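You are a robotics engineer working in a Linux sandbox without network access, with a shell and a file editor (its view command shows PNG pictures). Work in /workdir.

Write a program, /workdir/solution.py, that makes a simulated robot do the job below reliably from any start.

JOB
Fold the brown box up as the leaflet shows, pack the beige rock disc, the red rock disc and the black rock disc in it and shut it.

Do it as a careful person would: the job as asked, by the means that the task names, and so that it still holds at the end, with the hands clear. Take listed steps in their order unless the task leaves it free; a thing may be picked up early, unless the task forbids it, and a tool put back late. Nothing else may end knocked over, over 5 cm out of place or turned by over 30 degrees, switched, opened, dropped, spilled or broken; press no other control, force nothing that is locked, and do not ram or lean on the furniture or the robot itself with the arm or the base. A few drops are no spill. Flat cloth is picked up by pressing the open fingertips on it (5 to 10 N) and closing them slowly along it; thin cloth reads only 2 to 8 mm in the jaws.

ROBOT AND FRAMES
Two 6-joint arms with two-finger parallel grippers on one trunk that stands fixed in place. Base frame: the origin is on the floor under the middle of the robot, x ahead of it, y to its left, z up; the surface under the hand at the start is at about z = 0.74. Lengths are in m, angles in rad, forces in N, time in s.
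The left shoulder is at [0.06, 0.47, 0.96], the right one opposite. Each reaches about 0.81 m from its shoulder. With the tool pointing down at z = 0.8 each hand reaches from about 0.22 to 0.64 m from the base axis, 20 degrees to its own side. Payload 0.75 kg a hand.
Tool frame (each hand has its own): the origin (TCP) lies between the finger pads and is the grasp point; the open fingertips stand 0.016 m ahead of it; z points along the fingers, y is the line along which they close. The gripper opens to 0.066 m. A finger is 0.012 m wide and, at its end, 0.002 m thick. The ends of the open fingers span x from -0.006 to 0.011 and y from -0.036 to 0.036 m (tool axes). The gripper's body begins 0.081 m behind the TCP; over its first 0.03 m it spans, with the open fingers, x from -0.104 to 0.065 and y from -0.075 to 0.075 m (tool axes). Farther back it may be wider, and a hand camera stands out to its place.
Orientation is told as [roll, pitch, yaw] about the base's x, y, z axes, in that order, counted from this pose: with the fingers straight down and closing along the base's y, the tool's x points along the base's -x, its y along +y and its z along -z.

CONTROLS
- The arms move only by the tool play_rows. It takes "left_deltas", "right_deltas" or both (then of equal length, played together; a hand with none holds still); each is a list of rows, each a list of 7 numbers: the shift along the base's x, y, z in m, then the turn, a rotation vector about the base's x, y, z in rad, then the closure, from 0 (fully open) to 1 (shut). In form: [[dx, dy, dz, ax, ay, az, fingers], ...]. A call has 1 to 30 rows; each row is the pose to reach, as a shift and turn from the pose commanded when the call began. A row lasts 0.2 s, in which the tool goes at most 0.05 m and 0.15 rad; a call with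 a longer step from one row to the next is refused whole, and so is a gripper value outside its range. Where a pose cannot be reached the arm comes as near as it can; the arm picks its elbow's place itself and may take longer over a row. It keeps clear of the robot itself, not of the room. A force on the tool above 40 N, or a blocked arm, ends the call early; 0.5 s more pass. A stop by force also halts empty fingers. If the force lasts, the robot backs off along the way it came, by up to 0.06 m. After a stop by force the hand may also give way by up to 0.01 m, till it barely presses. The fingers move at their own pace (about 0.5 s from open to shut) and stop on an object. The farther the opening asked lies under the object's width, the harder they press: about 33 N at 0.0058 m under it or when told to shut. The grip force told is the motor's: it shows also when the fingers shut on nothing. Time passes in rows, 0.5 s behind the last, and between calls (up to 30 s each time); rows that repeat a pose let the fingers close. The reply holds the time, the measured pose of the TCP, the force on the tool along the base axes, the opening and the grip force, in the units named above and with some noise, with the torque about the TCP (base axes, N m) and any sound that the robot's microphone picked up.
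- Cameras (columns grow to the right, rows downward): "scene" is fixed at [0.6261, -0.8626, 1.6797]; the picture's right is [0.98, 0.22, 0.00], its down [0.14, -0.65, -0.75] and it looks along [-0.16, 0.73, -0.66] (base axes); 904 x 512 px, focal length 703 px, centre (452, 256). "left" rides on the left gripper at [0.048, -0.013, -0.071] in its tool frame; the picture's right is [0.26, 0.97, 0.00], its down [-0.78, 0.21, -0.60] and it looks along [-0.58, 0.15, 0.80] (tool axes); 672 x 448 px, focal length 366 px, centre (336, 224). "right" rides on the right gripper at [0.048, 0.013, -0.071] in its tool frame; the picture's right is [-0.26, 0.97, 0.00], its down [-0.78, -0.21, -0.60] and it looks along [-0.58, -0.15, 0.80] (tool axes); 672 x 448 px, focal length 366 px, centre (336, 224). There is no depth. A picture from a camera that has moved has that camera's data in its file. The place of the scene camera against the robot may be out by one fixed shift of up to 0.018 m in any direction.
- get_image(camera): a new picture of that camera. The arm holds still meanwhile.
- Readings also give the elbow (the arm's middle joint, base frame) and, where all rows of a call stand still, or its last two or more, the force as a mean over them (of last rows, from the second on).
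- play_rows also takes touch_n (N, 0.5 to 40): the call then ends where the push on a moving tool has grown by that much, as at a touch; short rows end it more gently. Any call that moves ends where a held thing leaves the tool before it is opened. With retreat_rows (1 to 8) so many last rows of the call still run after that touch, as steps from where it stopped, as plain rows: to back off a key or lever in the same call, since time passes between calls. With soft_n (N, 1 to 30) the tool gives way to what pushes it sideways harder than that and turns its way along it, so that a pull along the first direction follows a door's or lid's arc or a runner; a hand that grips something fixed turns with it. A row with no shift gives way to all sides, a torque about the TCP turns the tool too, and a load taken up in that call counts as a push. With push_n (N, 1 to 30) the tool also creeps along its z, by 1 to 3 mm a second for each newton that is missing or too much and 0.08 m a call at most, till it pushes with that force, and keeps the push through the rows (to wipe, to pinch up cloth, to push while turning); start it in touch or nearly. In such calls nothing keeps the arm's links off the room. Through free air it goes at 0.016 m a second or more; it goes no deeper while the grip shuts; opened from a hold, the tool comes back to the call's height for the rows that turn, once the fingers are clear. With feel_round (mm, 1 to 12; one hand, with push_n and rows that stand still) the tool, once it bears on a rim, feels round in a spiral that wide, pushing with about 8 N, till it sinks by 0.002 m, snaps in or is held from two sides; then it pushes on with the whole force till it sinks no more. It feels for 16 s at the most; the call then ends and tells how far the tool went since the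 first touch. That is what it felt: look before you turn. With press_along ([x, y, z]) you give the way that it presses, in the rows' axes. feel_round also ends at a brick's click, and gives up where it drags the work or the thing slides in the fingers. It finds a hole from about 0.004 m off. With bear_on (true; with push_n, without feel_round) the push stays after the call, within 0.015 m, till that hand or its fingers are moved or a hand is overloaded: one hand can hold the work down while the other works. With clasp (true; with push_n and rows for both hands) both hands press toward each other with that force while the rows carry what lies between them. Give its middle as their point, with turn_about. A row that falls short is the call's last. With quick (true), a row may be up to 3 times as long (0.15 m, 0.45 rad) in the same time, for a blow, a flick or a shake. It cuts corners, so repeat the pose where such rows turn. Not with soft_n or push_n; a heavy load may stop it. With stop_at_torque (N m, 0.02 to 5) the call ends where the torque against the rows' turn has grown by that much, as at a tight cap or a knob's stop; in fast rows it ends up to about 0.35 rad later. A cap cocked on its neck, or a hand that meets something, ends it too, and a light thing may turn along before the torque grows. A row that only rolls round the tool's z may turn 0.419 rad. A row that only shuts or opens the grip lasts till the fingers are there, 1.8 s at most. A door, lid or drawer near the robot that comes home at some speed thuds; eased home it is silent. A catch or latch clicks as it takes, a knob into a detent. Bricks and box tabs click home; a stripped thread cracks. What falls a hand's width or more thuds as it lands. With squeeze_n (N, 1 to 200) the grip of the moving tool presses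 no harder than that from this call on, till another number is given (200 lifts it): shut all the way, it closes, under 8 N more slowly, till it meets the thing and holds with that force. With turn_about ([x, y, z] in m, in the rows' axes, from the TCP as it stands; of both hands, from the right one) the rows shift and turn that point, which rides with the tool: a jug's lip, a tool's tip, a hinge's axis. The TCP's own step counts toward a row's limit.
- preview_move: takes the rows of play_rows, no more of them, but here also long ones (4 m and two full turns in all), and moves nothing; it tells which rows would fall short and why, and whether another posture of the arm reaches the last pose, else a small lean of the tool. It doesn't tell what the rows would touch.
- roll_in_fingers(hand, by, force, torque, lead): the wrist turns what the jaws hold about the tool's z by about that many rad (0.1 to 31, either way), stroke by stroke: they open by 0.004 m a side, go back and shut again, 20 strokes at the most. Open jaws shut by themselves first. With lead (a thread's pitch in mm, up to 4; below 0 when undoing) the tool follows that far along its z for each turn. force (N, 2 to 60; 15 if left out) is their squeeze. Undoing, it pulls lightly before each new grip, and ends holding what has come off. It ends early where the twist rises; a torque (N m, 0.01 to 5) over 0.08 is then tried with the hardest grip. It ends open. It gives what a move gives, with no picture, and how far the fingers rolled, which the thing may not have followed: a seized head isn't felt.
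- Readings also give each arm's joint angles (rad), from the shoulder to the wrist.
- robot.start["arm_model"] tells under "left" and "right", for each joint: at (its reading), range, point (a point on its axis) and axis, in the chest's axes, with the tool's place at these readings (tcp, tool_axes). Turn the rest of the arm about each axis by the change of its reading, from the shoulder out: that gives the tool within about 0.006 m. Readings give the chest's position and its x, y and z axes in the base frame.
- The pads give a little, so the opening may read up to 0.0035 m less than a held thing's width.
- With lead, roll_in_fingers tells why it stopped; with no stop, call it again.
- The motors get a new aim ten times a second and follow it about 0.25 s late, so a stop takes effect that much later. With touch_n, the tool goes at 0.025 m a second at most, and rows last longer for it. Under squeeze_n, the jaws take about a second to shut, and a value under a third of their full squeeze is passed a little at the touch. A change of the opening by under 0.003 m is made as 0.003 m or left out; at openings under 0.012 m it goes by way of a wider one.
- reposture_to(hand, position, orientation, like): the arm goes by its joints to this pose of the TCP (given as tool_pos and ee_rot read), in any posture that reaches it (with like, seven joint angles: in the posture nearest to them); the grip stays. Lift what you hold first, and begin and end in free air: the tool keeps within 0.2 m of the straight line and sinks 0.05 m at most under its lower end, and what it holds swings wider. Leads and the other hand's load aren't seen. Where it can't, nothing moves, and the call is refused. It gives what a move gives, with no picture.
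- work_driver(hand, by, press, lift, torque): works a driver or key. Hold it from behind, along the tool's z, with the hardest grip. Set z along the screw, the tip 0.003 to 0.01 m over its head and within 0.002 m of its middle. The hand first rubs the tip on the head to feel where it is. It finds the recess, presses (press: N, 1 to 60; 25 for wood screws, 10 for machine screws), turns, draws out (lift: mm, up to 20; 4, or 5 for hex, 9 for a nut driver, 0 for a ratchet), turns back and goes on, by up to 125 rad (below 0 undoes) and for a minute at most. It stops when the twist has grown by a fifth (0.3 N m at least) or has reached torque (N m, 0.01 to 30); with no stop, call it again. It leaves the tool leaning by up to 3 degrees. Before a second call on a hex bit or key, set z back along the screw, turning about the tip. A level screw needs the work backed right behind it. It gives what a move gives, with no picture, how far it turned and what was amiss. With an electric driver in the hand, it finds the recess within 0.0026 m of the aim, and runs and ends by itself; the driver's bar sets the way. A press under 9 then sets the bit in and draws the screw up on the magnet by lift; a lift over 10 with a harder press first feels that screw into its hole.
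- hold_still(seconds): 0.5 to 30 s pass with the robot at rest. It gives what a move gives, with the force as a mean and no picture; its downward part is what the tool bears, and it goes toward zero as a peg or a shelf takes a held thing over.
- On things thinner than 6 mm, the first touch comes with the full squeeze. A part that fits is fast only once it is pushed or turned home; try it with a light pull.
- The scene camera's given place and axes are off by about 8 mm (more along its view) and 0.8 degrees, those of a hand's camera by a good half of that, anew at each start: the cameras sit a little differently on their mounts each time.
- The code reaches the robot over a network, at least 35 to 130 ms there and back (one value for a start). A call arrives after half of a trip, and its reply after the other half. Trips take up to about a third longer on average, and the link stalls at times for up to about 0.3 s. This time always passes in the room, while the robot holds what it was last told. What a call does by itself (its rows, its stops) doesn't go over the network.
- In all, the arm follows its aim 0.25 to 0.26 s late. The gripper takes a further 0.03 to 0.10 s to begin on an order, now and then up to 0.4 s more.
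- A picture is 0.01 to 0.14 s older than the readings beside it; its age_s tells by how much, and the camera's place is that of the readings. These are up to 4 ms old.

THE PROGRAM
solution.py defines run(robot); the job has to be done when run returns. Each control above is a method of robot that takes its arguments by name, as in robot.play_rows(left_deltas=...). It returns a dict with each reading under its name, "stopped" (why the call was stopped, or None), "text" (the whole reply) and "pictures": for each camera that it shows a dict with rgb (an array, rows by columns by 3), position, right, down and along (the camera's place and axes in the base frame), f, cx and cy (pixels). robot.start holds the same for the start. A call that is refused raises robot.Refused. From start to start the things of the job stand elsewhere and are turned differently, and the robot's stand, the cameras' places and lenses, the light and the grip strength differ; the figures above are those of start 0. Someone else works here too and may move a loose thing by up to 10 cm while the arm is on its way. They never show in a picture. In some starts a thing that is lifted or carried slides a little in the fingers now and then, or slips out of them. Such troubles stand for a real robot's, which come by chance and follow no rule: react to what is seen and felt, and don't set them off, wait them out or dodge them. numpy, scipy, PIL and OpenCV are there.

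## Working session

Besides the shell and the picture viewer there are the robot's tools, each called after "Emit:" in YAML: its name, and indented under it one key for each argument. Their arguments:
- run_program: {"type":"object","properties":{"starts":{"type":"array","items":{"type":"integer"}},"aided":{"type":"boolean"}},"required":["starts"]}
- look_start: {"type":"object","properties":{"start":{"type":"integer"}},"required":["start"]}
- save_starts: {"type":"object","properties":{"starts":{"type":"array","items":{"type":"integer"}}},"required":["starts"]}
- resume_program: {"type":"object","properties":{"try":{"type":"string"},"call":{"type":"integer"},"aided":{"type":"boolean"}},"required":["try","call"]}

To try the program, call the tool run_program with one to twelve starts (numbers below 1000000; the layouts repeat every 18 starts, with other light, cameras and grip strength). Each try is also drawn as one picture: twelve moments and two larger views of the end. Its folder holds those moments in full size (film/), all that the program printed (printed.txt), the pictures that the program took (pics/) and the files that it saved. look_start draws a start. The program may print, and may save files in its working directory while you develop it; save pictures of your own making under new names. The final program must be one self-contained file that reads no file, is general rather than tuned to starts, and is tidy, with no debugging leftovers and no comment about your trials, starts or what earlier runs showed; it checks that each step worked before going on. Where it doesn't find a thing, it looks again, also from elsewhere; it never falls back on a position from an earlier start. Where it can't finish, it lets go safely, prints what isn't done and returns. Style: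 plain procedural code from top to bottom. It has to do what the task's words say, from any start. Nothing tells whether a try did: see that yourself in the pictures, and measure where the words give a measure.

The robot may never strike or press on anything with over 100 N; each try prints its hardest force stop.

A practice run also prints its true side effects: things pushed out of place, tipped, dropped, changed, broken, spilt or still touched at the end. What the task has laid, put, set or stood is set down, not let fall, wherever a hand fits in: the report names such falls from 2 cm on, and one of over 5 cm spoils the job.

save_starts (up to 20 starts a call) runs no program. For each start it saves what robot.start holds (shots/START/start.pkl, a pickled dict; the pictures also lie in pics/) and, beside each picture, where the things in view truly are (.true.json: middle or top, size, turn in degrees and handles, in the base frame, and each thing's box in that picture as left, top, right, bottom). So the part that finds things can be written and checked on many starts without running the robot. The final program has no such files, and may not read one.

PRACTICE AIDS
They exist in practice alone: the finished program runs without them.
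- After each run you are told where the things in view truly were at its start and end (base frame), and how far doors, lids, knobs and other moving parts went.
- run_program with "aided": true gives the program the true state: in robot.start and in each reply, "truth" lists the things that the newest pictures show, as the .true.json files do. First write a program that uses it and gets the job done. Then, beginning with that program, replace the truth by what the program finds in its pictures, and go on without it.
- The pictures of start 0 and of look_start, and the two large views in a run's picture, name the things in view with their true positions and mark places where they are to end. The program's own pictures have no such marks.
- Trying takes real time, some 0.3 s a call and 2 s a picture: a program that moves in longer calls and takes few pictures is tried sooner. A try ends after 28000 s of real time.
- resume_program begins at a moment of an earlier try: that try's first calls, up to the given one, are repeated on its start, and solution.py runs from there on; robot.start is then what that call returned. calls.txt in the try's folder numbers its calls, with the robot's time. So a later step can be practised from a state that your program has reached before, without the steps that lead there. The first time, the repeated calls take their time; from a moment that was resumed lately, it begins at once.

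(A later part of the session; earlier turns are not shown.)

View /workdir/v.png

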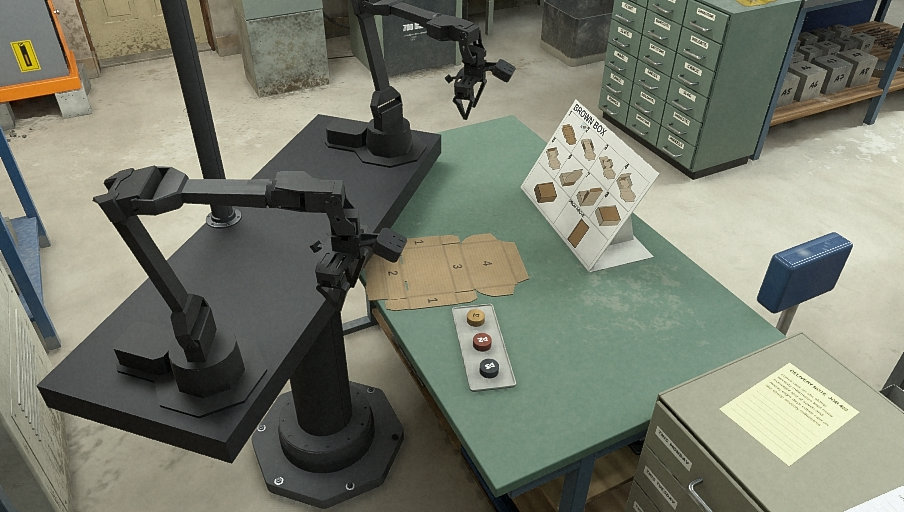

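```bash
cd /workdir && wc -l src/* && cat src/0_head.py src/1_arm.py
```

```text
   91 src/0_head.py
  110 src/1_arm.py
   82 src/2_box.py
  253 src/3_sight.py
  184 src/4_look.py
  177 src/5_move.py
  515 src/6_fold.py
  262 src/7_pack.py
 1674 total
"""Folds the brown mailer box, packs the three rock discs into it and shuts it.

Places on the box are told in its own frame, in mm and degrees: the origin lies on the table under the middle of
the base, X runs to the right side wall and Y toward the lid. A hinge reads 0 when flat and 90 when folded.
Card springs back by about two fifths, so every hinge is bent well past the angle at which it has to stay.
Poses in the base frame are pairs of a position (m) and a rotation matrix.
"""
import re

import cv2
import numpy as np
from scipy.optimize import least_squares
from scipy.spatial.transform import Rotation

HANDS = ('left', 'right')
OTHER = {'left': 'right', 'right': 'left'}
SIDE = {'left': 1, 'right': -1}
UP = np.array([0., 0., 1.])
TABLE = 0.74
S = {}


class Trouble(Exception):
    """A step did not go as planned."""


# ---------------------------------------------------------------- small geometry

def sin(degrees):
    return np.sin(np.radians(degrees))


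def cos(degrees):
    return np.cos(np.radians(degrees))


def unit(v):
    return np.asarray(v, float) / np.linalg.norm(v)


def turn(axis, angle):
    """Rotation by angle (rad) about a unit axis."""
    K = np.array([[0, -axis[2], axis[1]], [axis[2], 0, -axis[0]], [-axis[1], axis[0], 0]])
    return np.eye(3) + np.sin(angle) * K + (1 - np.cos(angle)) * K @ K


def from_rotvec(w):
    return Rotation.from_rotvec(w).as_matrix()


def to_rotvec(R):
    return Rotation.from_matrix(R).as_rotvec()


def axes(z, y):
    """Tool axes with the fingers along z that close along y."""
    z = unit(z)
    y = unit(np.asarray(y, float) - z * np.dot(y, z))
    return np.c_[np.cross(y, z), y, z]


def heading(azimuth):
    return np.array([cos(azimuth), sin(azimuth), 0])


def lean(azimuth, tilt):
    """Direction of fingers that point down, with their tips swung out toward the azimuth."""
    return heading(azimuth) * sin(tilt) - UP * cos(tilt)


def blend(keys, steps):
    """Straight runs through the key rows, in which no column changes by more than its step."""
    keys = np.array(keys, float)
    rows = [keys[0]]
    for a, b in zip(keys[:-1], keys[1:]):
        n = max(1, int(np.ceil((abs(b - a) / steps).max() - 1e-9)))
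        rows += [a + (b - a) * k / n for k in range(1, n + 1)]
    return rows


def between(a, b, step, swing=0.09, least=1):
    """Poses on the straight way from a (left out) to b."""
    d, w = b[0] - a[0], to_rotvec(b[1] @ a[1].T)
    n = int(max(least, np.ceil(np.linalg.norm(d) / step), np.ceil(np.linalg.norm(w) / swing)))
    return [(a[0] + d * k / n, from_rotvec(w * k / n) @ a[1]) for k in range(1, n + 1)]


def shifted(pose, by):
    return pose[0] + by, pose[1]


# ---------------------------------------------------------------- the arms

DOWN = np.diag([-1., 1., -1.])
TOOL_AT_ZERO = np.array([[0, 0, 1.], [0, 1, 0], [-1, 0, 0]])
JOINT_ZERO = np.array([0, 0, np.pi / 2, 0, 0, 0])
JOINT_RANGE = np.array([[-3.05, 3.05], [-1.815, 1.2217], [0.035, 3.106], [-3.05, 3.05], [-1.8326, 2.199], [-3.05, 3.05]])
JOINT_POINTS = np.array([[0.06, 0.47, 0.912], [0.06, 0.47, 0.96], [0.1196, 0.47, 1.26], [0.3196, 0.47, 1.26],
                         [0.4195, 0.47, 1.26], [0.5242, 0.47, 1.26], [0.6193, 0.47, 1.26]])
FRICTION = np.array([2, 13.5, 5.5, 2.5, 2.5, 2]) * 1e-3     # rad by which each joint trails its command
GIVE = np.array([0, 3, 1.8, 12, 6, 70]) * 1e-3              # rad of sag for each N m of the arm's weight
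STIFFNESS = np.array([57, 265, 227, 50, 55, 25.])           # N m / rad
TIP = np.array([0.003, 0, 0.016])
OPEN = 66.
PARK = {'left': (np.array([0.33, 0.38, 1.05]), DOWN), 'right': (np.array([0.33, -0.38, 1.05]), DOWN)}

# The hand as corner points and as balls (x, y, distance behind the fingertips[, radius]).
HULL = np.array([(a * (0.008 + 0.022 * k), b * (0.021 + 0.029 * k), 0.095 * k)
                 for k in np.linspace(0, 1, 9) for a in (1, -1) for b in (1, -1)]
                + [(x, y, d) for d in (0.092, 0.116) for x in (0.018, -0.018) for y in np.linspace(-0.072, 0.072, 5)]
                + [(-0.103, y, d) for y in (-0.024, 0.024) for d in (0.124, 0.15)]
                + [(0.054, y, d) for y in (-0.02, 0.02) for d in (0.094, 0.12)])
BALLS = np.array([(0, b * y, d, r) for b in (1, -1) for y, d, r in ((0.033, 0.003, 0.004), (0.036, 0.03, 0.013))]
                 + [(x, y, 0.062, 0.015) for y in (0.04, -0.04) for x in (-0.013, 0.013)]
                 + [(x, y, 0.11, 0.018) for x in (-0.012, 0.012) for y in (-0.06, -0.02, 0.02, 0.06)]
                 + [(-0.085, 0, 0.135, 0.036), (-0.05, 0, 0.15, 0.025), (0.05, 0, 0.1, 0.022), (0, 0, 0.15, 0.036),
                    (0, 0, 0.18, 0.04), (0, 0, 0.216, 0.045)])


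def forward(hand, q):
    """TCP position and axes, and a point on and the direction of each joint's axis."""
    s = SIDE[hand]
    home = JOINT_POINTS * [1, s, 1]
    R, t, points, directions = np.eye(3), np.zeros(3), [], []
    for point, axis, angle in zip(home, ([0, 0, -s], [0, 1, 0], [0, 1, 0], [-s, 0, 0], [0, 1, 0], [-s, 0, 0]),
                                  q - JOINT_ZERO):
        points.append(R @ point + t)
        directions.append(R @ axis)
        Q = turn(directions[-1], angle)
        R, t = Q @ R, Q @ (t - points[-1]) + points[-1]
    return R @ home[6] + t, R @ TOOL_AT_ZERO, np.array(points), np.array(directions)


def inverse(hand, pose):
    """Joint angles for a TCP pose, and the least reserve to a limit (below 0: out of reach)."""
    s = SIDE[hand]
    upper, fore, offset = 0.30586, 0.2999, np.arctan2(0.0596, 0.3)
    wrist = pose[0] - 0.1998 * pose[1][:, 2] - JOINT_POINTS[1] * [1, s, 1]
    azimuth, span = np.arctan2(wrist[1], wrist[0]), np.linalg.norm(wrist)
    d = np.clip(span, 0.05, upper + fore - 1e-4)
    shoulder = (np.pi / 2 - np.arctan2(wrist[2], np.hypot(*wrist[:2])) - offset
                - np.arccos((upper ** 2 + d ** 2 - fore ** 2) / (2 * upper * d)))
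    elbow = np.pi + offset - np.arccos((upper ** 2 + fore ** 2 - d ** 2) / (2 * upper * fore))
    M = (turn(UP, azimuth) @ turn([0, 1, 0], shoulder + elbow - np.pi / 2)).T @ pose[1] @ TOOL_AT_ZERO.T
    q = np.array([-s * azimuth, shoulder, elbow, -s * np.arctan2(M[1, 0], -M[2, 0]),
                  np.arccos(np.clip(M[0, 0], -1, 1)), -s * np.arctan2(M[0, 1], M[0, 2])])
    return q, min((q - JOINT_RANGE[:, 0]).min(), (JOINT_RANGE[:, 1] - q).min(), (upper + fore - span) * 10)


def sag(hand, q):
    """How far the arm's weight bends each joint."""
    _, R, P, A = forward(hand, q)
    masses = ((1, 0.79, 0.3 * P[1] + 0.7 * P[2]), (2, 0.32, 0.45 * P[2] + 0.55 * P[3]), (3, 0.41, (P[3] + P[4]) / 2),
              (4, 0.115, P[4] + 0.047 * R[:, 2]), (5, 0.6, P[4] + 0.11 * R[:, 2] - 0.01 * R[:, 0]))
    torque = np.zeros(6)
    for j, mass, centre in masses:
        torque[:j + 1] += (np.cross(centre - P[:j + 1], -9.81 * mass * UP) * A[:j + 1]).sum(1)
    return torque * GIVE


def joints(hand):
    return np.array(S['reading'][hand + '_joint angles'])[[0, 1, 3, 4, 5, 6]]


def tool(hand):
    """Where the hand truly is."""
    return forward(hand, joints(hand) + S['calibration'][hand][:6])[:2]


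def opening(hand):
    return S['reading'][hand + '_grip_width'] * 1e3


def on_hand(pose, points):
    return pose[0] + np.c_[points[:, :2], TIP[2] - points[:, 2]] @ pose[1].T


def arm_balls(hand, pose):
    P = forward(hand, inverse(hand, pose)[0])[2]
    forearm = P[4] + (P[2] - P[4]) * np.array([[0.25], [0.5], [0.75], [1]])
    return np.vstack([on_hand(pose, BALLS), forearm]), np.r_[BALLS[:, 3], [0.04] * 4]


def gap(hand, pose, other_pose):
    """Free space between the two arms."""
    (a, ra), (b, rb) = arm_balls(hand, pose), arm_balls(OTHER[hand], other_pose)
    return (np.linalg.norm(a[:, None] - b, axis=2) - ra[:, None] - rb).min()


def reserves(hand, pose):
    """Distance of a pose from the joint limits, the stretched wrist and the robot's own deck; 1 is plenty."""
    q, limit = inverse(hand, pose)
    P = on_hand(pose, HULL)
    off_deck = np.maximum(np.maximum(0.780 - P[:, 2], P[:, 2] - 0.837), 0)
    return limit / 0.06, (q[4] - 0.12) / 0.15, (2.7 - abs(q[3])) / 0.3, (P[:, 0] + 5 * off_deck - 0.1786).min() / 0.02


def room(hand, pose):
    return min(*reserves(hand, pose), 0.3 + gap(hand, pose, S['aim'][OTHER[hand]]) / 0.025)
```

```bash
cd /workdir && cat src/2_box.py src/3_sight.py
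```

```text
# ---------------------------------------------------------------- the box

CARD = 2.6
HALF = CARD / 2
RIM = 45.8


def make_panels():
    """For each panel of the flat blank: its parent, a point on its hinge, the hinge's axis and its outline."""
    def mirrored(half):
        return half + [(-x, y) for x, y in half[::-1]]

    panels = {
        'base': (None, (0, 0), (1, 0), mirrored([(96.5, -61.5), (96.5, 61.5)])),
        'front': ('base', (0, -61.5), (-1, 0), mirrored([(97.8, -104.7), (97.8, -64), (96.5, -61.5)])),
        'top': ('front', (0, -104.7), (-1, 0), mirrored([(94.5, -111.4), (94.5, -104.7)])),
        'inner': ('top', (0, -111.4), (-1, 0),
                  mirrored([(36.5, -153), (37.5, -155.6), (69, -155.6), (70, -152.9), (92.3, -152.9), (94.5, -111.4)])),
        'back': ('base', (0, 61.5), (1, 0), mirrored([(96.5, 61.5), (96.5, 104.7)])),
        'lid': ('back', (0, 104.7), (1, 0), mirrored([(92.6, 104.7), (92.6, 218.1)])),
        'flap': ('lid', (0, 218), (1, 0), mirrored([(86.8, 218.1), (75.6, 252.5)]))}
    for side, s in (('right', 1), ('left', -1)):
        for name, parent, point, axis, outline in (
                (side, 'base', (s * 96.5, 0), (0, -s), [(96.5, -58.3), (139.8, -58.3), (139.8, 58.3), (96.5, 58.3)]),
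                (side + ' front ear', side, (0, -58.3), (-1, 0),
                 [(99.6, -114), (128, -114), (138, -94.5), (138, -58.3), (99.6, -58.3)]),
                (side + ' back ear', side, (0, 58.3), (1, 0),
                 [(99.4, 58.3), (138, 58.3), (138, 89), (127.7, 108.7), (99.4, 108.7)]),
                (side + ' wing', 'lid', (s * 92, 0), (0, -s),
                 [(92.6, 110.9), (99, 112.2), (106, 117), (113, 124.5), (120, 135), (126.9, 148.8), (126.9, 197.7),
                  (92.6, 211.4)])):
            panels[name] = (parent, point, axis, [(s * x, y) for x, y in outline][::s])
    return {name: (parent, np.r_[point, 0.], np.r_[axis, 0.], np.array(outline, float))
            for name, (parent, point, axis, outline) in panels.items()}


PANELS = make_panels()
NAMES = list(PANELS)
HINGES = NAMES[1:]
SLOTS = [np.array([(s * x, y) for x, y in ((35, -57.2), (35, -52.8), (71.5, -52.8), (71.5, -57.2))][::s]) for s in (1, -1)]


def folded(folds):
    """Each panel's rotation and shift from the flat blank to the box frame."""
    frames = {'base': (np.eye(3), UP * HALF)}
    for name, (parent, point, axis, _) in PANELS.items():
        if parent:
            (R, t), Q = frames[parent], turn(axis, np.radians(folds.get(name, 0)))
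            frames[name] = (R @ Q, t + R @ (point - Q @ point))
    return frames


def box_axes(place=None):
    return turn(UP, (S['place'] if place is None else place)[2])


def from_box(points, place=None):
    place = S['place'] if place is None else place
    return np.asarray(points, float) @ box_axes(place).T * 1e-3 + [place[0], place[1], TABLE]


def to_box(points):
    return (points - from_box([0, 0, 0])) @ box_axes() * 1e3


def at(point, R, finger=0.):
    """Hand pose with a fingertip, so far along the tool's y, on a point of the box frame; R in the box's axes."""
    R = box_axes() @ R
    return from_box(point) - R @ (TIP + [0, finger * 1e-3, 0]), R


def on_panel(name, folds, point, z, y):
    """Like at(), with the point and the tool's axes told on the flat blank and carried along with a panel."""
    R, t = folded(folds)[name]
    return at(R @ point + t, axes(R @ z, R @ y))


def tip(hand, finger=0.):
    p, R = tool(hand)
    return to_box(p + R @ (TIP + [0, finger * 1e-3, 0]))


# ---------------------------------------------------------------- seeing the box

def make_edges(step=4.):
    """Points on the cut edges: panel, place, outward normal and direction on the flat blank."""
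    rows = []
    for index, (name, (_, _, _, outline)) in enumerate(PANELS.items()):
        others = [p[3].astype('f4') for other, p in PANELS.items() if other != name]
        for ring in [outline] + (SLOTS if name == 'base' else []):
            for a, b in zip(ring, np.roll(ring, -1, 0)):
                n, d = int(np.linalg.norm(b - a) / step), unit(b - a)
                for u in (np.arange(n) + 0.5) / n if n > 1 else []:
                    p, normal = a + (b - a) * u, np.array([d[1], -d[0]])
                    hinge = any(cv2.pointPolygonTest(o, tuple(p + 0.7 * normal), False) >= 0 for o in others)
                    rows.append(np.r_[index, p, 0, normal, 0, d, 0, not hinge])
    return np.array(rows)


def make_raster():
    """Which panel covers each square mm of the flat blank."""
    raster = np.full((2 * RASTER_CENTRE,) * 2, 255, np.uint8)
    for index, (_, _, _, outline) in enumerate(PANELS.values()):
        cv2.fillPoly(raster, [np.round(outline + RASTER_CENTRE).astype('i4')], index)
    return raster


RASTER_CENTRE = 260
EDGES, RASTER = make_edges(), make_raster()


def prepared(shot, name):
    """Adds colour maps, measured against the green table so that light and colour cast drop out."""
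    rgb = cv2.GaussianBlur(shot['rgb'].astype('f4'), (0, 0), 0.7) + 6
    red, warm, bright = np.log(rgb[..., 0] / rgb[..., 1]), np.log(rgb[..., 1] / rgb[..., 2]), rgb.mean(2)
    green = (red < -0.03) & (warm > 0) & (bright > 70)
    if green.mean() > (0.2 if name in S['green'] else 0.01):
        counts, bins = np.histogram(red[green], np.arange(-0.5, 0, 0.01))
        green &= abs(red - bins[np.argmax(counts)]) < 0.04
        S['green'][name] = [np.median(m[green]) for m in (red, warm, bright)]
    red0, warm0, bright0 = S['green'].get(name, S['green']['scene'])
    red, warm, bright = red - red0, warm - warm0, bright / bright0
    table = (red - 0.5 * warm < 0.085) & (red < 0.12) & (warm > -0.1) & (bright > 0.3)
    card = (red > 0.2) & (red + warm > 0.3) & (bright > 0.25)
    slope = np.hypot(*np.gradient(np.log(bright)))
    ridge = cv2.GaussianBlur(slope, (0, 0), 0.6 if name == 'scene' else 1.5)
    return dict(shot, name=name, red=red, warm=warm, bright=bright, table=table.astype('f4'), card=card.astype('f4'),
                ridge=ridge / (ridge + 0.05),
                told=(np.array(shot['position'], float),
                      Rotation.from_matrix(np.array([shot['right'], shot['down'], shot['along']]).T).as_matrix()))


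def camera(pic, calibration=None):
    """True position and axes of a picture's camera."""
    x = S['calibration'][pic['name']] if calibration is None else calibration
    if pic['name'] == 'scene':
        return pic['told'][0] + x[:3], from_rotvec(x[3:]) @ pic['told'][1]
    p0, R0 = forward(pic['name'], pic['joints'])[:2]
    p, R = forward(pic['name'], pic['joints'] + x[:6])[:2]
    return p + R @ (R0.T @ (pic['told'][0] - p0) + x[6:9]), R @ from_rotvec(x[9:]) @ R0.T @ pic['told'][1]


def project(pic, cam, points):
    Q = (points - cam[0]) @ cam[1]
    return Q[..., :2] / np.maximum(Q[..., 2:], 0.01) * pic['f'] + [pic['cx'] - 0.5, pic['cy'] - 0.5]


def sample(image, pixels):
    pixels = pixels.astype('f4').reshape(len(pixels), -1, 2)
    return cv2.remap(image, pixels[..., 0], pixels[..., 1], cv2.INTER_LINEAR)


def silhouette(pic, cam, place, frames):
    mask = np.zeros(pic['red'].shape, np.uint8)

    def fill(name, ring, z, value):
        points = from_box(np.c_[ring, np.full(len(ring), z)] @ frames[name][0].T + frames[name][1], place)
        cv2.fillPoly(mask, [np.round(np.clip(project(pic, cam, points), -4000, 4000) * 8).astype('i4')], value, shift=3)

    for name, panel in PANELS.items():
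        for z in (HALF, 0, -HALF):
            fill(name, panel[3], z, 1)
        for slot in SLOTS if name == 'base' else []:
            fill(name, slot, 0, 0)
    return mask


def carried(index, points, frames, shift=1):
    """Points (or, without shift, directions) of the flat blank, carried to the box frame by their panels."""
    index = index.astype(int)
    R, t = (np.array([frames[name][k] for name in NAMES]) for k in (0, 1))
    return np.einsum('nij,nj->ni', R[index], points) + shift * t[index]


def edges(pic, cam, place, folds):
    """The edge points in view: panel, place on the blank, pixel, outward direction, and whether no card lies behind."""
    frames, index, panel = folded(folds), EDGES[:, 0].astype(int), np.arange(len(NAMES))
    R, t = (np.array([frames[name][k] for name in NAMES]) for k in (0, 1))
    eye = np.einsum('kji,kj->ki', R, (cam[0] - from_box([0, 0, 0], place)) @ box_axes(place) * 1e3 - t)
    view = eye[index] - EDGES[:, 1:4]
    face, cut_shows = np.sign(view[:, 2]), (view * EDGES[:, 4:7]).sum(1) > 0
    points = EDGES[:, 1:4] + UP * (HALF * face * np.where(cut_shows, -1, 1))[:, None]
    spots, ahead = (carried(index, points + k * EDGES[:, 7:10], frames) for k in (0, 1))
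    world = from_box(spots, place)
    pixels = project(pic, cam, world)
    normal = (project(pic, cam, from_box(ahead, place)) - pixels)[:, ::-1] * [-1, 1] * face[:, None]
    normal /= np.linalg.norm(normal, axis=1)[:, None] + 1e-9
    covered = sample(silhouette(pic, cam, place, frames), pixels[:, None] + normal[:, None] * np.array([[-2], [2.2], [3.5]])) > 0
    free = covered[:, 0] & ~covered[:, 1:].any(1)
    rays = np.einsum('kji,nkj->nki', R, spots[:, None] - t) - eye
    share = -eye[:, 2] / rays[..., 2]
    cells = np.clip(eye[:, :2] + share[..., None] * rays[..., :2] + RASTER_CENTRE, 0, len(RASTER) - 1).astype(int)
    hidden = (RASTER[cells[..., 1], cells[..., 0]] == panel) & (share > 0) & (share < 1) & (panel != index[:, None])
    inner = covered.all(1) & ~hidden.any(1) & (EDGES[:, 10] > 0) & (R[index, 2, 2] < 0.95)
    points[inner & cut_shows, 2] = 0
    pixels = project(pic, cam, from_box(carried(index, points, frames), place))
    keep = (free | inner) & ((world - cam[0]) @ cam[1][:, 2] > 0.03)
    return index[keep], points[keep], pixels[keep], normal[keep], free[keep]


def matched(pic, cam, place, folds, reach):
    """Edge points, each with the line across the picture on which an edge of its kind really shows near it."""
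    index, points, pixels, normal, free = edges(pic, cam, place, folds)
    if not len(index):
        return index, points, normal, index
    s, rows = np.arange(-reach - 2.5, reach + 2.6, 0.5), np.arange(len(index))
    red, card, table, ridge = (sample(pic[k], pixels[:, None] + normal[:, None] * s[:, None])
                               for k in ('red', 'card', 'table', 'ridge'))
    rim = (red[:, 3:-7] - red[:, 7:-3]) * (red[:, :-10] - red[:, 10:] > 0.15) * (card[:, :-10] > 0.5) * (table[:, 10:] > 0.5)
    crest = (ridge[:, 5:-5] > np.maximum(ridge[:, 4:-6], ridge[:, 6:-4])) & (np.minimum(card[:, :-10], card[:, 10:]) > 0.5)
    strength = np.where(free[:, None], rim, crest * (ridge[:, 5:-5] - 0.35)) * (1 - 0.3 * abs(s[5:-5]) / (reach + 3))
    first = np.argmax(strength, 1)
    window = red[rows[:, None], first[:, None] + np.arange(11)]
    share = np.clip((window - window[:, -1:]) / np.maximum(window[:, :1] - window[:, -1:], 1e-3), 0, 1)
    level = (pixels * normal).sum(1) + s[first] + np.where(free, 0.5 * (share.sum(1) - 0.5), 2.5)
    good = strength[rows, first] > 0.05
    return index[good], points[good], normal[good], level[good]


def agreement(pic, cam, place, folds):
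    """Each edge point's panel, and its vote: 1 where the picture shows it, -1 where it shows otherwise, 0 if hidden."""
    index, _, pixels, normal, free = edges(pic, cam, place, folds)
    if not len(index):
        return np.zeros((2, 0))
    card, table, ridge = (sample(pic[k], pixels[:, None] + normal[:, None] * np.array([[-2.5], [0], [2.5]]))
                          for k in ('card', 'table', 'ridge'))
    return np.array([index, np.where(free, card[:, 0] * table[:, 2] - table[:, 0] - card[:, 2],
                                     card[:, 0] * card[:, 2] * np.clip(4 * (ridge[:, 1] - 0.35), -1, 1) - table.max(1))])


def misfit(pic, cam, place, frames, match):
    index, points, normal, level = match
    return (project(pic, cam, from_box(carried(index, points, frames), place)) * normal).sum(1) - level


def descend(residuals, x, prior, spread, tolerance, rounds=3):
    """Robust Gauss-Newton steps; returns the parameters, their information matrix and the residuals."""
    for _ in range(rounds):
        r = residuals(x)
        J = np.array([(residuals(x + d) - r) for d in np.diag(spread * 1e-3)]).T / (spread * 1e-3)
        weight = 1 / (1 + (r / tolerance) ** 2)
        information = J.T @ (J * weight[:, None])
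        x = x - np.linalg.solve(information + np.diag(spread ** -2.), J.T @ (weight * r) + (x - prior) / spread ** 2)
    return x, information, residuals(x)


def place_camera(pic):
    """Where a camera must stand to see the flat blank as it does, with the information matrix; None if unclear."""
    cam, frames = camera(pic), folded({})
    _, _, pixels, normal, _ = edges(pic, cam, S['place'], {})
    if len(pixels) < 60:
        return None
    nods = np.radians(np.arange(-9, 9.1, 0.75))
    turns = from_rotvec([(a, b, c) for a in nods for b in nods for c in nods[::4]])
    centre, score = [pic['cx'] - 0.5, pic['cy'] - 0.5], 0
    for side in (-1, 1):
        rays = np.c_[(pixels + 6 * side * normal - centre) / pic['f'], np.ones(len(pixels))][::2] @ turns
        score -= side * sample(pic['card'] - pic['table'], rays[..., :2] / rays[..., 2:] * pic['f'] + centre).sum(1)
    first, x = cam[1] @ turns[np.argmax(score)], np.zeros(6)

    def moved(x):
        return cam[0] + x[:3], from_rotvec(x[3:]) @ first

    for reach in (12, 8, 5, 3, 2, 2):
        match = matched(pic, moved(x), S['place'], {}, reach)
        if len(match[0]) < 60:
            return None
        x, information, r = descend(lambda x: misfit(pic, moved(x), S['place'], frames, match), x, x,
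                                    np.repeat([0.01, 0.03], 3) / np.sqrt(reach), 0.3 * reach)
    return (moved(x), information) if np.median(abs(r)) < 0.5 else None


def calibrate(pics):
    """Finds the joints' offsets, the cameras' true places and the blank's place from pictures of the flat blank."""
    views = []
    for pic in pics:
        found = place_camera(pic)
        if found:
            doubt = np.linalg.inv(found[1]) + np.diag(np.repeat([0.0004, 0.0015], 3) ** 2)
            views.append((pic, found[0], np.linalg.cholesky(np.linalg.inv(doubt)).T))
    if any(sum(view[0]['name'] == name for view in views) < n for name, n in (('left', 4), ('right', 4), ('scene', 1))):
        raise Trouble('too few clear views of the blank')
    spread = np.r_[[0.03, 0.015, 0.02, 0.05, 0.03, 0.04, 0.004, 0.004, 0.004, 0.007, 0.007, 0.002] * 2,
                   [0.02] * 3, [0.015] * 3, 1, 1, 1]
    origin = from_box([0, 0, 0])

    def parts(x):
        return {'left': x[:12], 'right': x[12:24], 'scene': x[24:30]}

    def residuals(x):
        Q, out = turn(UP, x[32]), []
        for pic, seen, weight in views:
            p, R = camera(pic, parts(x)[pic['name']])
            out.append(weight @ np.r_[(p - origin - [x[30], x[31], 0]) @ Q + origin - seen[0], to_rotvec(Q.T @ R @ seen[1].T)])
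        return np.r_[np.concatenate(out), x / spread]

    x = least_squares(residuals, np.zeros(33), loss='soft_l1', f_scale=2, x_scale=spread).x
    if np.sqrt(np.mean(residuals(x)[:-33] ** 2)) > 2.5:
        raise Trouble('the views of the blank do not agree')
    S['calibration'], S['place'] = parts(x), S['place'] + x[30:]


MAP_CORNER, MAP_CELL, MAP_SIZE = np.array([0., -0.5]), 0.004, (225, 300)


def from_above(pic, image, height=0., fineness=1):
    """A picture's map laid out on a level over the table, with rows along the base's x."""
    cells = np.moveaxis(np.indices(np.multiply(MAP_SIZE, fineness)), 0, -1) * MAP_CELL / fineness + MAP_CORNER
    return sample(image.astype('f4'), project(pic, camera(pic), np.dstack([cells, np.full(cells.shape[:2], TABLE + height)])))


def footprint(names, place):
    """The cells of the map that some panels of the flat blank cover."""
    mask = np.zeros(MAP_SIZE, np.uint8)
    for name in names:
        ring = PANELS[name][3]
        cells = (from_box(np.c_[ring, np.zeros(len(ring))], place)[:, :2] - MAP_CORNER) / MAP_CELL
        cv2.fillPoly(mask, [np.round(cells[:, ::-1] * 8).astype('i4')], 1, shift=3)
    return mask > 0


def search_box(pic, yaws):
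    """Looks for the box, folded as it is, all over the table; returns how well it fits (1 at best) and its place."""
    seen, found = from_above(pic, pic['card'] - pic['table']), []
    centre = np.round((S['place'][:2] - MAP_CORNER) / MAP_CELL)
    for yaw in np.radians(yaws):
        shape = silhouette(pic, camera(pic), np.r_[centre * MAP_CELL + MAP_CORNER, yaw], folded(S['folds']))
        inside = cv2.getRectSubPix(from_above(pic, shape), (181, 181), centre[::-1].tolist())
        around = cv2.dilate(inside, np.ones((11, 11))) - inside
        score = cv2.filter2D(seen, -1, inside / inside.sum() - around / around.sum(), borderType=cv2.BORDER_CONSTANT) / 2
        found.append((score.max(), *(np.unravel_index(score.argmax(), MAP_SIZE) * np.array(MAP_CELL) + MAP_CORNER), yaw))
    score, *place = max(found)
    return score, np.array(place)
```

```bash
cd /workdir && cat src/4_look.py src/5_move.py
```

```text
def angles(x):
    return dict(zip(HINGES, x[3:-6]))


def view(pic, x):
    p, R = camera(pic)
    return (p, R) if pic['name'] == 'scene' else (p + x[-6:-3], from_rotvec(x[-3:]) @ R)


def refine(pics, x, prior, spread, reaches):
    """Fits the box to pictures. x holds its place, its hinges' angles and a small shift and turn of the hand's camera."""
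    def residuals(x):
        frames = folded(angles(x))
        return np.concatenate([misfit(pic, view(pic, x), x[:3], frames, match) for pic, match in zip(pics, matches)]) / 2

    for reach in reaches:
        matches = [matched(pic, view(pic, x), x[:3], angles(x), reach) for pic in pics]
        x, information, _ = descend(residuals, x, prior, spread, 0.15 * reach + 0.1, 2)
    return x, np.sqrt(np.diag(np.linalg.inv(information + np.diag(spread ** -2.))))


def measure(pics, place, before, expected):
    """Finds the box near a place; some hinges have been worked on, and lie between their former and expected angles.

    Returns the share of its edges that agree with the pictures, its place, its folds and their doubts.
    """
    def votes(x):
        return np.hstack([agreement(pic, view(pic, x), x[:3], angles(x)) for pic in pics])

    def scan(x, k, low, high):
        return max((np.r_[x[:k], angle, x[k + 1:]] for angle in np.arange(low, high, 2.)),
                   key=lambda x: votes(x)[1].sum() - 0.15 * abs(x[k] - prior[k]))

    prior = np.r_[place, [expected.get(name, before[name]) for name in HINGES], np.zeros(6)]
    spread = np.r_[0.02, 0.02, 0.1, [10 if name in expected else 2 if name in S['loose'] else 0.01 for name in HINGES],
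                   [0.0015] * 3, [0.005] * 3]
    x, _ = refine(pics, prior, prior, spread, (14, 8, 4))
    for k, name in enumerate(HINGES, 3):
        if name in expected:
            x = scan(x, k, min(before[name], prior[k]) - 16, max(before[name], prior[k]) + 17)
            prior[k] = x[k]
    x, doubt = refine(pics, x, prior, spread, (6, 4, 2))
    for k, name in enumerate(HINGES, 3):
        panel, vote = votes(x)
        if name in S['loose'] and vote[panel == NAMES.index(name)].sum() < -4:
            x = scan(x, k, -30, 110)
            prior[k], spread[k] = x[k], 10
            x, doubt = refine(pics, x, prior, spread, (4, 2))
    vote = votes(x)[1]
    return vote.clip(0).sum() / (abs(vote).sum() + 10), x[:3], angles(x), angles(doubt)


def picture(name):
    shot = call('get_image', camera=name)['pictures'][name]
    return prepared(dict(shot, joints=None if name == 'scene' else joints(name)), name)


def vantage(hand, point, distance, yaw, roll, pitch):
    """Pose from which a hand's camera looks at a point."""
    R = from_rotvec(UP * yaw) @ Rotation.from_euler('xy', [roll, pitch]).as_matrix() @ DOWN
    sight = unit([-0.422, 0.112 * SIDE[hand], 0.921])
    return point - R @ (sight * distance + [0.048, -0.013 * SIDE[hand], -0.071]), R


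def box_height():
    return carried(EDGES[:, 0], EDGES[:, 1:4], folded(S['folds']))[:, 2].max()


def overlook(hand, point, distance):
    """Takes a hand's camera to where it sees a point from above, if there is a way."""
    poses = [vantage(hand, point, distance, yaw, 0, pitch) for yaw in np.arange(-3, 3, 0.4) for pitch in (0, 0.2, 0.43)]
    for pose in sorted(poses, key=lambda pose: abs(inverse(hand, pose)[0] - joints(hand)).max() + pose[1][2, 2]):
        if room(hand, pose) > 1 and min(room(hand, p) for p in route(hand, pose, box_height() + 40)) > 0.3:
            return travel(hand, pose, OPEN, box_height() + 40)


def look(expected={}, free=True, others=()):
    """Measures the box anew. If that leaves doubts, and the left hand is free, looks again from elsewhere.

    expected holds the angles that the last piece of work should have left; others are what else may have come of it.
    """
    def best(*starts):
        guesses = [(S['folds'], expected)] + [({**S['folds'], **other}, other) for other in others]
        return max((measure(pics, start, *guess) for start in starts for guess in guesses), key=lambda found: found[0])

    for attempt in range(bool(others), 3 if free else 1):
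        if attempt == 1:
            overlook('left', from_box([0, 0.7 * max(box_height() - 50, 0), 0]), 0.22 + 0.0008 * box_height())
        if attempt == 2:
            park('left')
        pics = [picture('scene'), picture('left')]
        found = best(S['place'])
        if found[0] < 0.9:
            place = search_box(pics[0], np.degrees(S['place'][2]) + np.arange(-48, 49, 3))[1]
            found = max(found, best(found[1], place), key=lambda found: found[0])
        fit, place, folds, doubt = found
        if fit > 0.85 and (attempt or all(doubt[name] < 2.5 for name in expected if name not in ('front', 'top', 'inner'))):
            break
    if fit < 0.7:
        raise Trouble('the box cannot be made out')
    S['place'], S['folds'] = place, folds


# ---------------------------------------------------------------- seeing the table and the discs

# For each piece of work: the panels that lie flat then, and where the box has to be for both arms to reach all of it.
# That is where a x + b y + c yaw + d > 0 (mm, degrees) for each of its (a, b, c, d); the sum is about the mm to spare.
WORK = {'first side': (NAMES, [(1, 0, -2.2, -412), (-0.66, 0.74, 0, 255)]),
        'ears': (NAMES, [(0.12, -0.23, 2.5, 103), (-0.66, 0.74, -0.39, 148), (1, -0.05, 0.16, -342),
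                         (-0.71, 0.53, 1.2, 238), (0, 0, -2.6, -26), (0, -1, 0, 250)]),
        'front': ([name for name in NAMES if name not in HANDS and 'ear' not in name],
                  [(0.53, -0.03, 2.2, -91), (-0.47, -0.59, -1.72, 166), (0, 1, 0, -38), (0, 0, -2.6, -42)]),
        'lid': (['base', 'back', 'lid'],
                [(-0.42, -0.85, -0.8, 234), (-0.54, 0.28, 2.08, 224), (0.78, 0.62, -0.18, -285), (0, 0, -2.6, -42)])}
PLACE_UNITS = np.array([1e3, 1e3, 180 / np.pi])


def hulls(mask, least):
    """Fills out the patches of a map that are larger than so many cells."""
    filled = np.zeros(mask.shape, np.uint8)
    patches = cv2.morphologyEx(mask.astype(np.uint8), cv2.MORPH_OPEN, np.ones((3, 3)))
    for contour in cv2.findContours(patches, cv2.RETR_EXTERNAL, cv2.CHAIN_APPROX_SIMPLE)[0]:
        if cv2.contourArea(contour) > least:
            cv2.fillPoly(filled, [cv2.convexHull(contour)], 1)
    return filled


def depth(mask):
    """How far (mm) each cell lies inside a mask; below 0 outside."""
    inside, outside = (cv2.distanceTransform(m, cv2.DIST_L2, 5) for m in (mask, 1 - mask))
    return (inside - outside) * MAP_CELL * 1e3


def map_table(pic):
    """Brings the maps of the table's top and of the other things on it up to date."""
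    table, card, bright = (from_above(pic, pic[k]) for k in ('table', 'card', 'bright'))
    S['top'] = S['top'] | hulls((table > 0.5) | footprint(['base'], S['place']), 3000)
    S['things'] = hulls((table < 0.5) & ((S['things'] > 0) | (depth(S['top']) > 10) & (card < 0.5) & (bright > 0.9)), 100)


def spare(work, places):
    """By how many mm places for a piece of work are in reach, on the table and clear of other things."""
    def least(field, names):
        x, y = EDGES[np.isin(EDGES[:, 0], [NAMES.index(name) for name in names])][::2, 1:3].T * 1e-3
        c, s = np.cos(places[:, 2:]), np.sin(places[:, 2:])
        spots = np.dstack([places[:, :1] + c * x - s * y, places[:, 1:2] + s * x + c * y])
        return sample(field, (spots - MAP_CORNER)[..., ::-1] / MAP_CELL).min(1)

    (flat, bounds), places = WORK[work], np.atleast_2d(places)
    reach = (np.c_[places * PLACE_UNITS, np.ones(len(places))] @ np.transpose(bounds)).min(1)
    return np.min([reach, least(depth(S['top']), ['base']) + 25, -least(depth(S['things']), flat) - 3], 0)


def has_handle():
    return max(S['folds'][side] for side in HANDS) > 50


def work_place(work):
    """The best place for a piece of work; the present one if it will do."""
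    map_table(picture('scene'))
    places = np.vstack([S['place'], np.mgrid[290:411:5, 45:236:5, -40:-17:2].reshape(3, -1).T / PLACE_UNITS])
    if not has_handle():
        places[:, 2] = places[0, 2]
    margin, way = spare(work, places), np.linalg.norm((places - places[0]) * [1e3, 1e3, 150], axis=1)
    return places[np.argmax(np.minimum(margin, 24) - 0.02 * way + 14 * (way == 0))]


def spot_disc(pic, colour):
    """The middle of the foot of a disc of that colour; None if the picture shows none."""
    red, warm, bright = pic['red'], pic['warm'], pic['bright']
    mask = {'beige': (red > 0.25) & (red < 0.55) & (warm - 0.4 * red > 0.07), 'red': (red > 0.45) & (warm < 0.15),
            'black': (red > 0.05) & (warm < -0.06) & (bright < 0.8)}[colour]
    levels = [cv2.morphologyEx(from_above(pic, mask, height, 2), cv2.MORPH_CLOSE, np.ones((7, 7))) for height in (0.004, 0.022)]
    radius = np.hypot(*(np.indices((31, 31)) - 15)) * 2
    inside, around = radius < 21, (radius > 21) & (radius < 29)
    score = cv2.filter2D(np.minimum(*levels), -1, inside / inside.sum() - around / around.sum())
    cells = np.moveaxis(np.indices(score.shape), 0, -1) * MAP_CELL / 2 + MAP_CORNER
    score *= cv2.resize(S['top'], None, fx=2, fy=2) * (np.linalg.norm(cells - JOINT_POINTS[1, :2] * [1, -1], axis=2) < 0.8)
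    if score.max() < 0.6:
        return None
    peak = (score > score.max() - 0.08) & (np.linalg.norm(cells - cells[score == score.max()][0], axis=2) < 0.01)
    return np.r_[cells[peak].mean(0), TABLE + 0.004]


# ---------------------------------------------------------------- moving

def call(name, **arguments):
    reply = getattr(S['robot'], name)(**arguments)
    if name != 'get_image':
        S['reading'] = reply
        S['clicks'] += ''.join(re.findall('heard:.*', reply['text'])).count('click')
    return reply


def row(pose, width=None, push=None, finger=0.):
    """A pose with the jaws' opening (mm) and a push (N; downward, or a vector in the box frame) of a fingertip."""
    return pose[0], pose[1], width, -UP * push if np.isscalar(push) else push, finger


def command_for(hand, pose, push=None, finger=0.):
    """What to command so that the soft, sticking joints really take a pose and push there."""
    q, limit = inverse(hand, pose)
    if limit < 0 or abs(q - inverse(hand, S['aim'][hand])[0]).max() > 1.2:
        raise Trouble(f'a pose is out of the {hand} arm\'s reach')
    bent = q.copy()
    if push is not None:
        p, R, points, directions = forward(hand, q)
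        bent += np.cross(directions, p + R @ (TIP + [0, finger * 1e-3, 0]) - points) @ box_axes() @ push / STIFFNESS
    S['sense'][hand] = np.clip(S['sense'][hand] + (bent - S['bent'][hand]) / 0.003, -1, 1)
    S['bent'][hand], S['aim'][hand] = bent, pose
    return forward(hand, bent - S['calibration'][hand][:6] - sag(hand, q) + S['bias'][hand] + FRICTION * S['sense'][hand])[:2]


def take_stock(hand):
    """Plans on from where the hand is."""
    S['aim'][hand], S['bent'][hand] = tool(hand), joints(hand) + S['calibration'][hand][:6]


def lose_commands():
    """Any stop sets the commanded poses of both hands to where they are."""
    for hand in HANDS:
        S['command'][hand] = forward(hand, joints(hand) - sag(hand, joints(hand)))[:2]
        S['adrift'].add(hand)


def closure(hand):
    return float(np.clip(1 - S['width'][hand] / OPEN, 0, 1))


def anchor(hand):
    """After a stop the commanded pose is known only roughly; this sets it anew. The hand has to be in free air."""
    p, R = S['command'][hand]
    call('reposture_to', hand=hand, position=p.tolist(), orientation=Rotation.from_matrix(R @ DOWN).as_euler('xyz').tolist(),
         like=np.insert(inverse(hand, (p, R))[0], 2, 0).tolist())
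    S['adrift'].discard(hand)


def drive(paths, squeeze=None):
    """Plays a list of poses or rows for each hand, together."""
    plan, options = [{} for _ in range(max(map(len, paths.values())))], {'squeeze_n': squeeze} if squeeze else {}
    for hand, path in paths.items():
        for k, goals in enumerate(plan):
            p, R, width, push, finger = (*path[min(k, len(path) - 1)], None, None, 0.)[:5]
            S['width'][hand] = S['width'][hand] if width is None else width
            goals[hand] = command_for(hand, (p, R), push, finger), closure(hand)
    while plan:
        rows, reached, last = {hand: [] for hand in plan[0]}, [], dict(S['command'])
        for k, goals in enumerate(plan):
            n = max(len(between(last[hand], goals[hand][0], 0.048, 0.145)) for hand in rows)
            reached += [k] * (n - 1) + [k + 1]
            for hand, (goal, fingers) in goals.items():
                rows[hand] += [(pose, fingers) for pose in between(last[hand], goal, 1, 10, n)]
                last[hand] = goal
        reply = call('play_rows', **options, **{hand + '_deltas': [
            [*(p - S['command'][hand][0]).tolist(), *to_rotvec(R @ S['command'][hand][1].T).tolist(), fingers]
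            for (p, R), fingers in rows[hand][:30]] for hand in rows})
        options, played = {}, min(len(reached), 30)
        if reply['stopped']:
            kept = {hand: (S['command'][hand], closure(hand)) for hand in HANDS}
            lose_commands()
            if 'left the tool' not in reply['stopped']:
                raise Trouble(reply['stopped'])
            played = int(re.search(r'row (\d+)', reply['stopped']).group(1))
            plan = [{**kept, **goals} for goals in plan[reached[played - 1]:] or plan[-1:] * 2]
        elif 'out of reach' in reply['text']:
            lose_commands()
            raise Trouble('an arm fell short')
        else:
            S['command'].update({hand: rows[hand][played - 1][0] for hand in rows})
            plan = plan[reached[played - 1]:]


def move(hand, pose, step=12, width=None):
    """Goes straight to a pose, so many mm in a row."""
    drive({hand: [row(p, width) for p in between(S['aim'][hand], pose, step * 1e-3) + [pose]]})


def raised(pose, high):
    return np.r_[pose[0][:2], max(pose[0][2], TABLE + high * 1e-3)], pose[1]


def route(hand, pose, high):
    """The way to a pose: up to a height (mm), across as the joints go, and down."""
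    a, b = raised(S['aim'][hand], high), raised(pose, high)
    qa, qb = inverse(hand, a)[0], inverse(hand, b)[0]
    n = int(max(np.linalg.norm(b[0] - a[0]) / 0.04, abs(qb - qa).max() / 0.14)) + 1
    across = [raised(forward(hand, qa + (qb - qa) * k / n)[:2], (a[0][2] + (b[0][2] - a[0][2]) * k / n - TABLE) * 1e3)
              for k in range(1, n)]
    return between(S['aim'][hand], a, 0.03) + across + [b] + between(b, pose, 0.025) + [pose]


def joint_error(hand):
    return np.clip(inverse(hand, S['aim'][hand])[0] - S['calibration'][hand][:6] - joints(hand), -0.02, 0.02)


def learn(hand, error):
    S['bias'][hand] = np.clip(S['bias'][hand] + error, -0.018, 0.018)


def travel(hand, pose, width=None, high=90):
    """Takes the empty hand to a pose in free air, and learns from how well it got there."""
    if hand in S['adrift']:
        move(hand, raised(S['aim'][hand], high), 25)
        anchor(hand)
    learn(hand, -0.3 * S['bias'][hand])
    drive({hand: [row(p, width if k > 2 else None) for k, p in enumerate(route(hand, pose, high))]}, 200)
    learn(hand, 0.5 * joint_error(hand))


def trim(hand):
    """Takes out what is left of the error of a hand that touches nothing."""
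    for _ in range(3):
        if np.linalg.norm(tool(hand)[0] - S['aim'][hand][0]) < 0.0012:
            break
        error, sense = joint_error(hand), S['sense'][hand]
        S['sense'][hand] = np.where(abs(error) > 0.002, np.sign(error), sense)
        learn(hand, 0.7 * np.where(S['sense'][hand] * sense > 0, error, 0.5 * error))
        drive({hand: [S['aim'][hand]] * 2})


def choose(hand, options, poses, cost=lambda *option: 0):
    """The option whose poses leave the arm the most room."""
    rated = []
    for option in options:
        path = poses(*option)
        q = np.array([inverse(hand, pose)[0] for pose in path])
        least = min(min(room(hand, pose) for pose in path), 1) - 2 * (abs(np.diff(q, axis=0)) > 2).any()
        rated.append((3 * least - cost(*option) - 0.05 * abs(q[:, 5]).max(), least, option))
    _, least, option = max(rated, default=(0, -1, None))
    if least < 0:
        raise Trouble(f'the {hand} arm has no room to work here')
    return option


def press(hand, pose, force, finger=0.):
    drive({hand: between(S['aim'][hand], pose, 0.004) + [row(pose, None, force * k, finger) for k in (0.3, 0.6, 1, 1)]})


def grip(hand, force):
    """Shuts the jaws where they are; returns what they read."""
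    drive({hand: [row(S['aim'][hand], 0)] * 4}, force)
    return opening(hand)


def lift(hand, by=80, width=None):
    pose = S['aim'][hand]
    drive({hand: [row(pose, width)] * (2 if width is None else 3) + between(pose, shifted(pose, UP * by * 1e-3), 0.016)})


def park(hand):
    """Takes an empty hand away from the box."""
    if S['aim'][hand][0][2] < TABLE + 0.05:
        lift(hand)
    if np.linalg.norm(S['aim'][hand][0] - PARK[hand][0]) > 0.03 or hand in S['adrift']:
        travel(hand, PARK[hand], OPEN, box_height() + 45)


def wait(seconds):
    call('hold_still', seconds=seconds)
```

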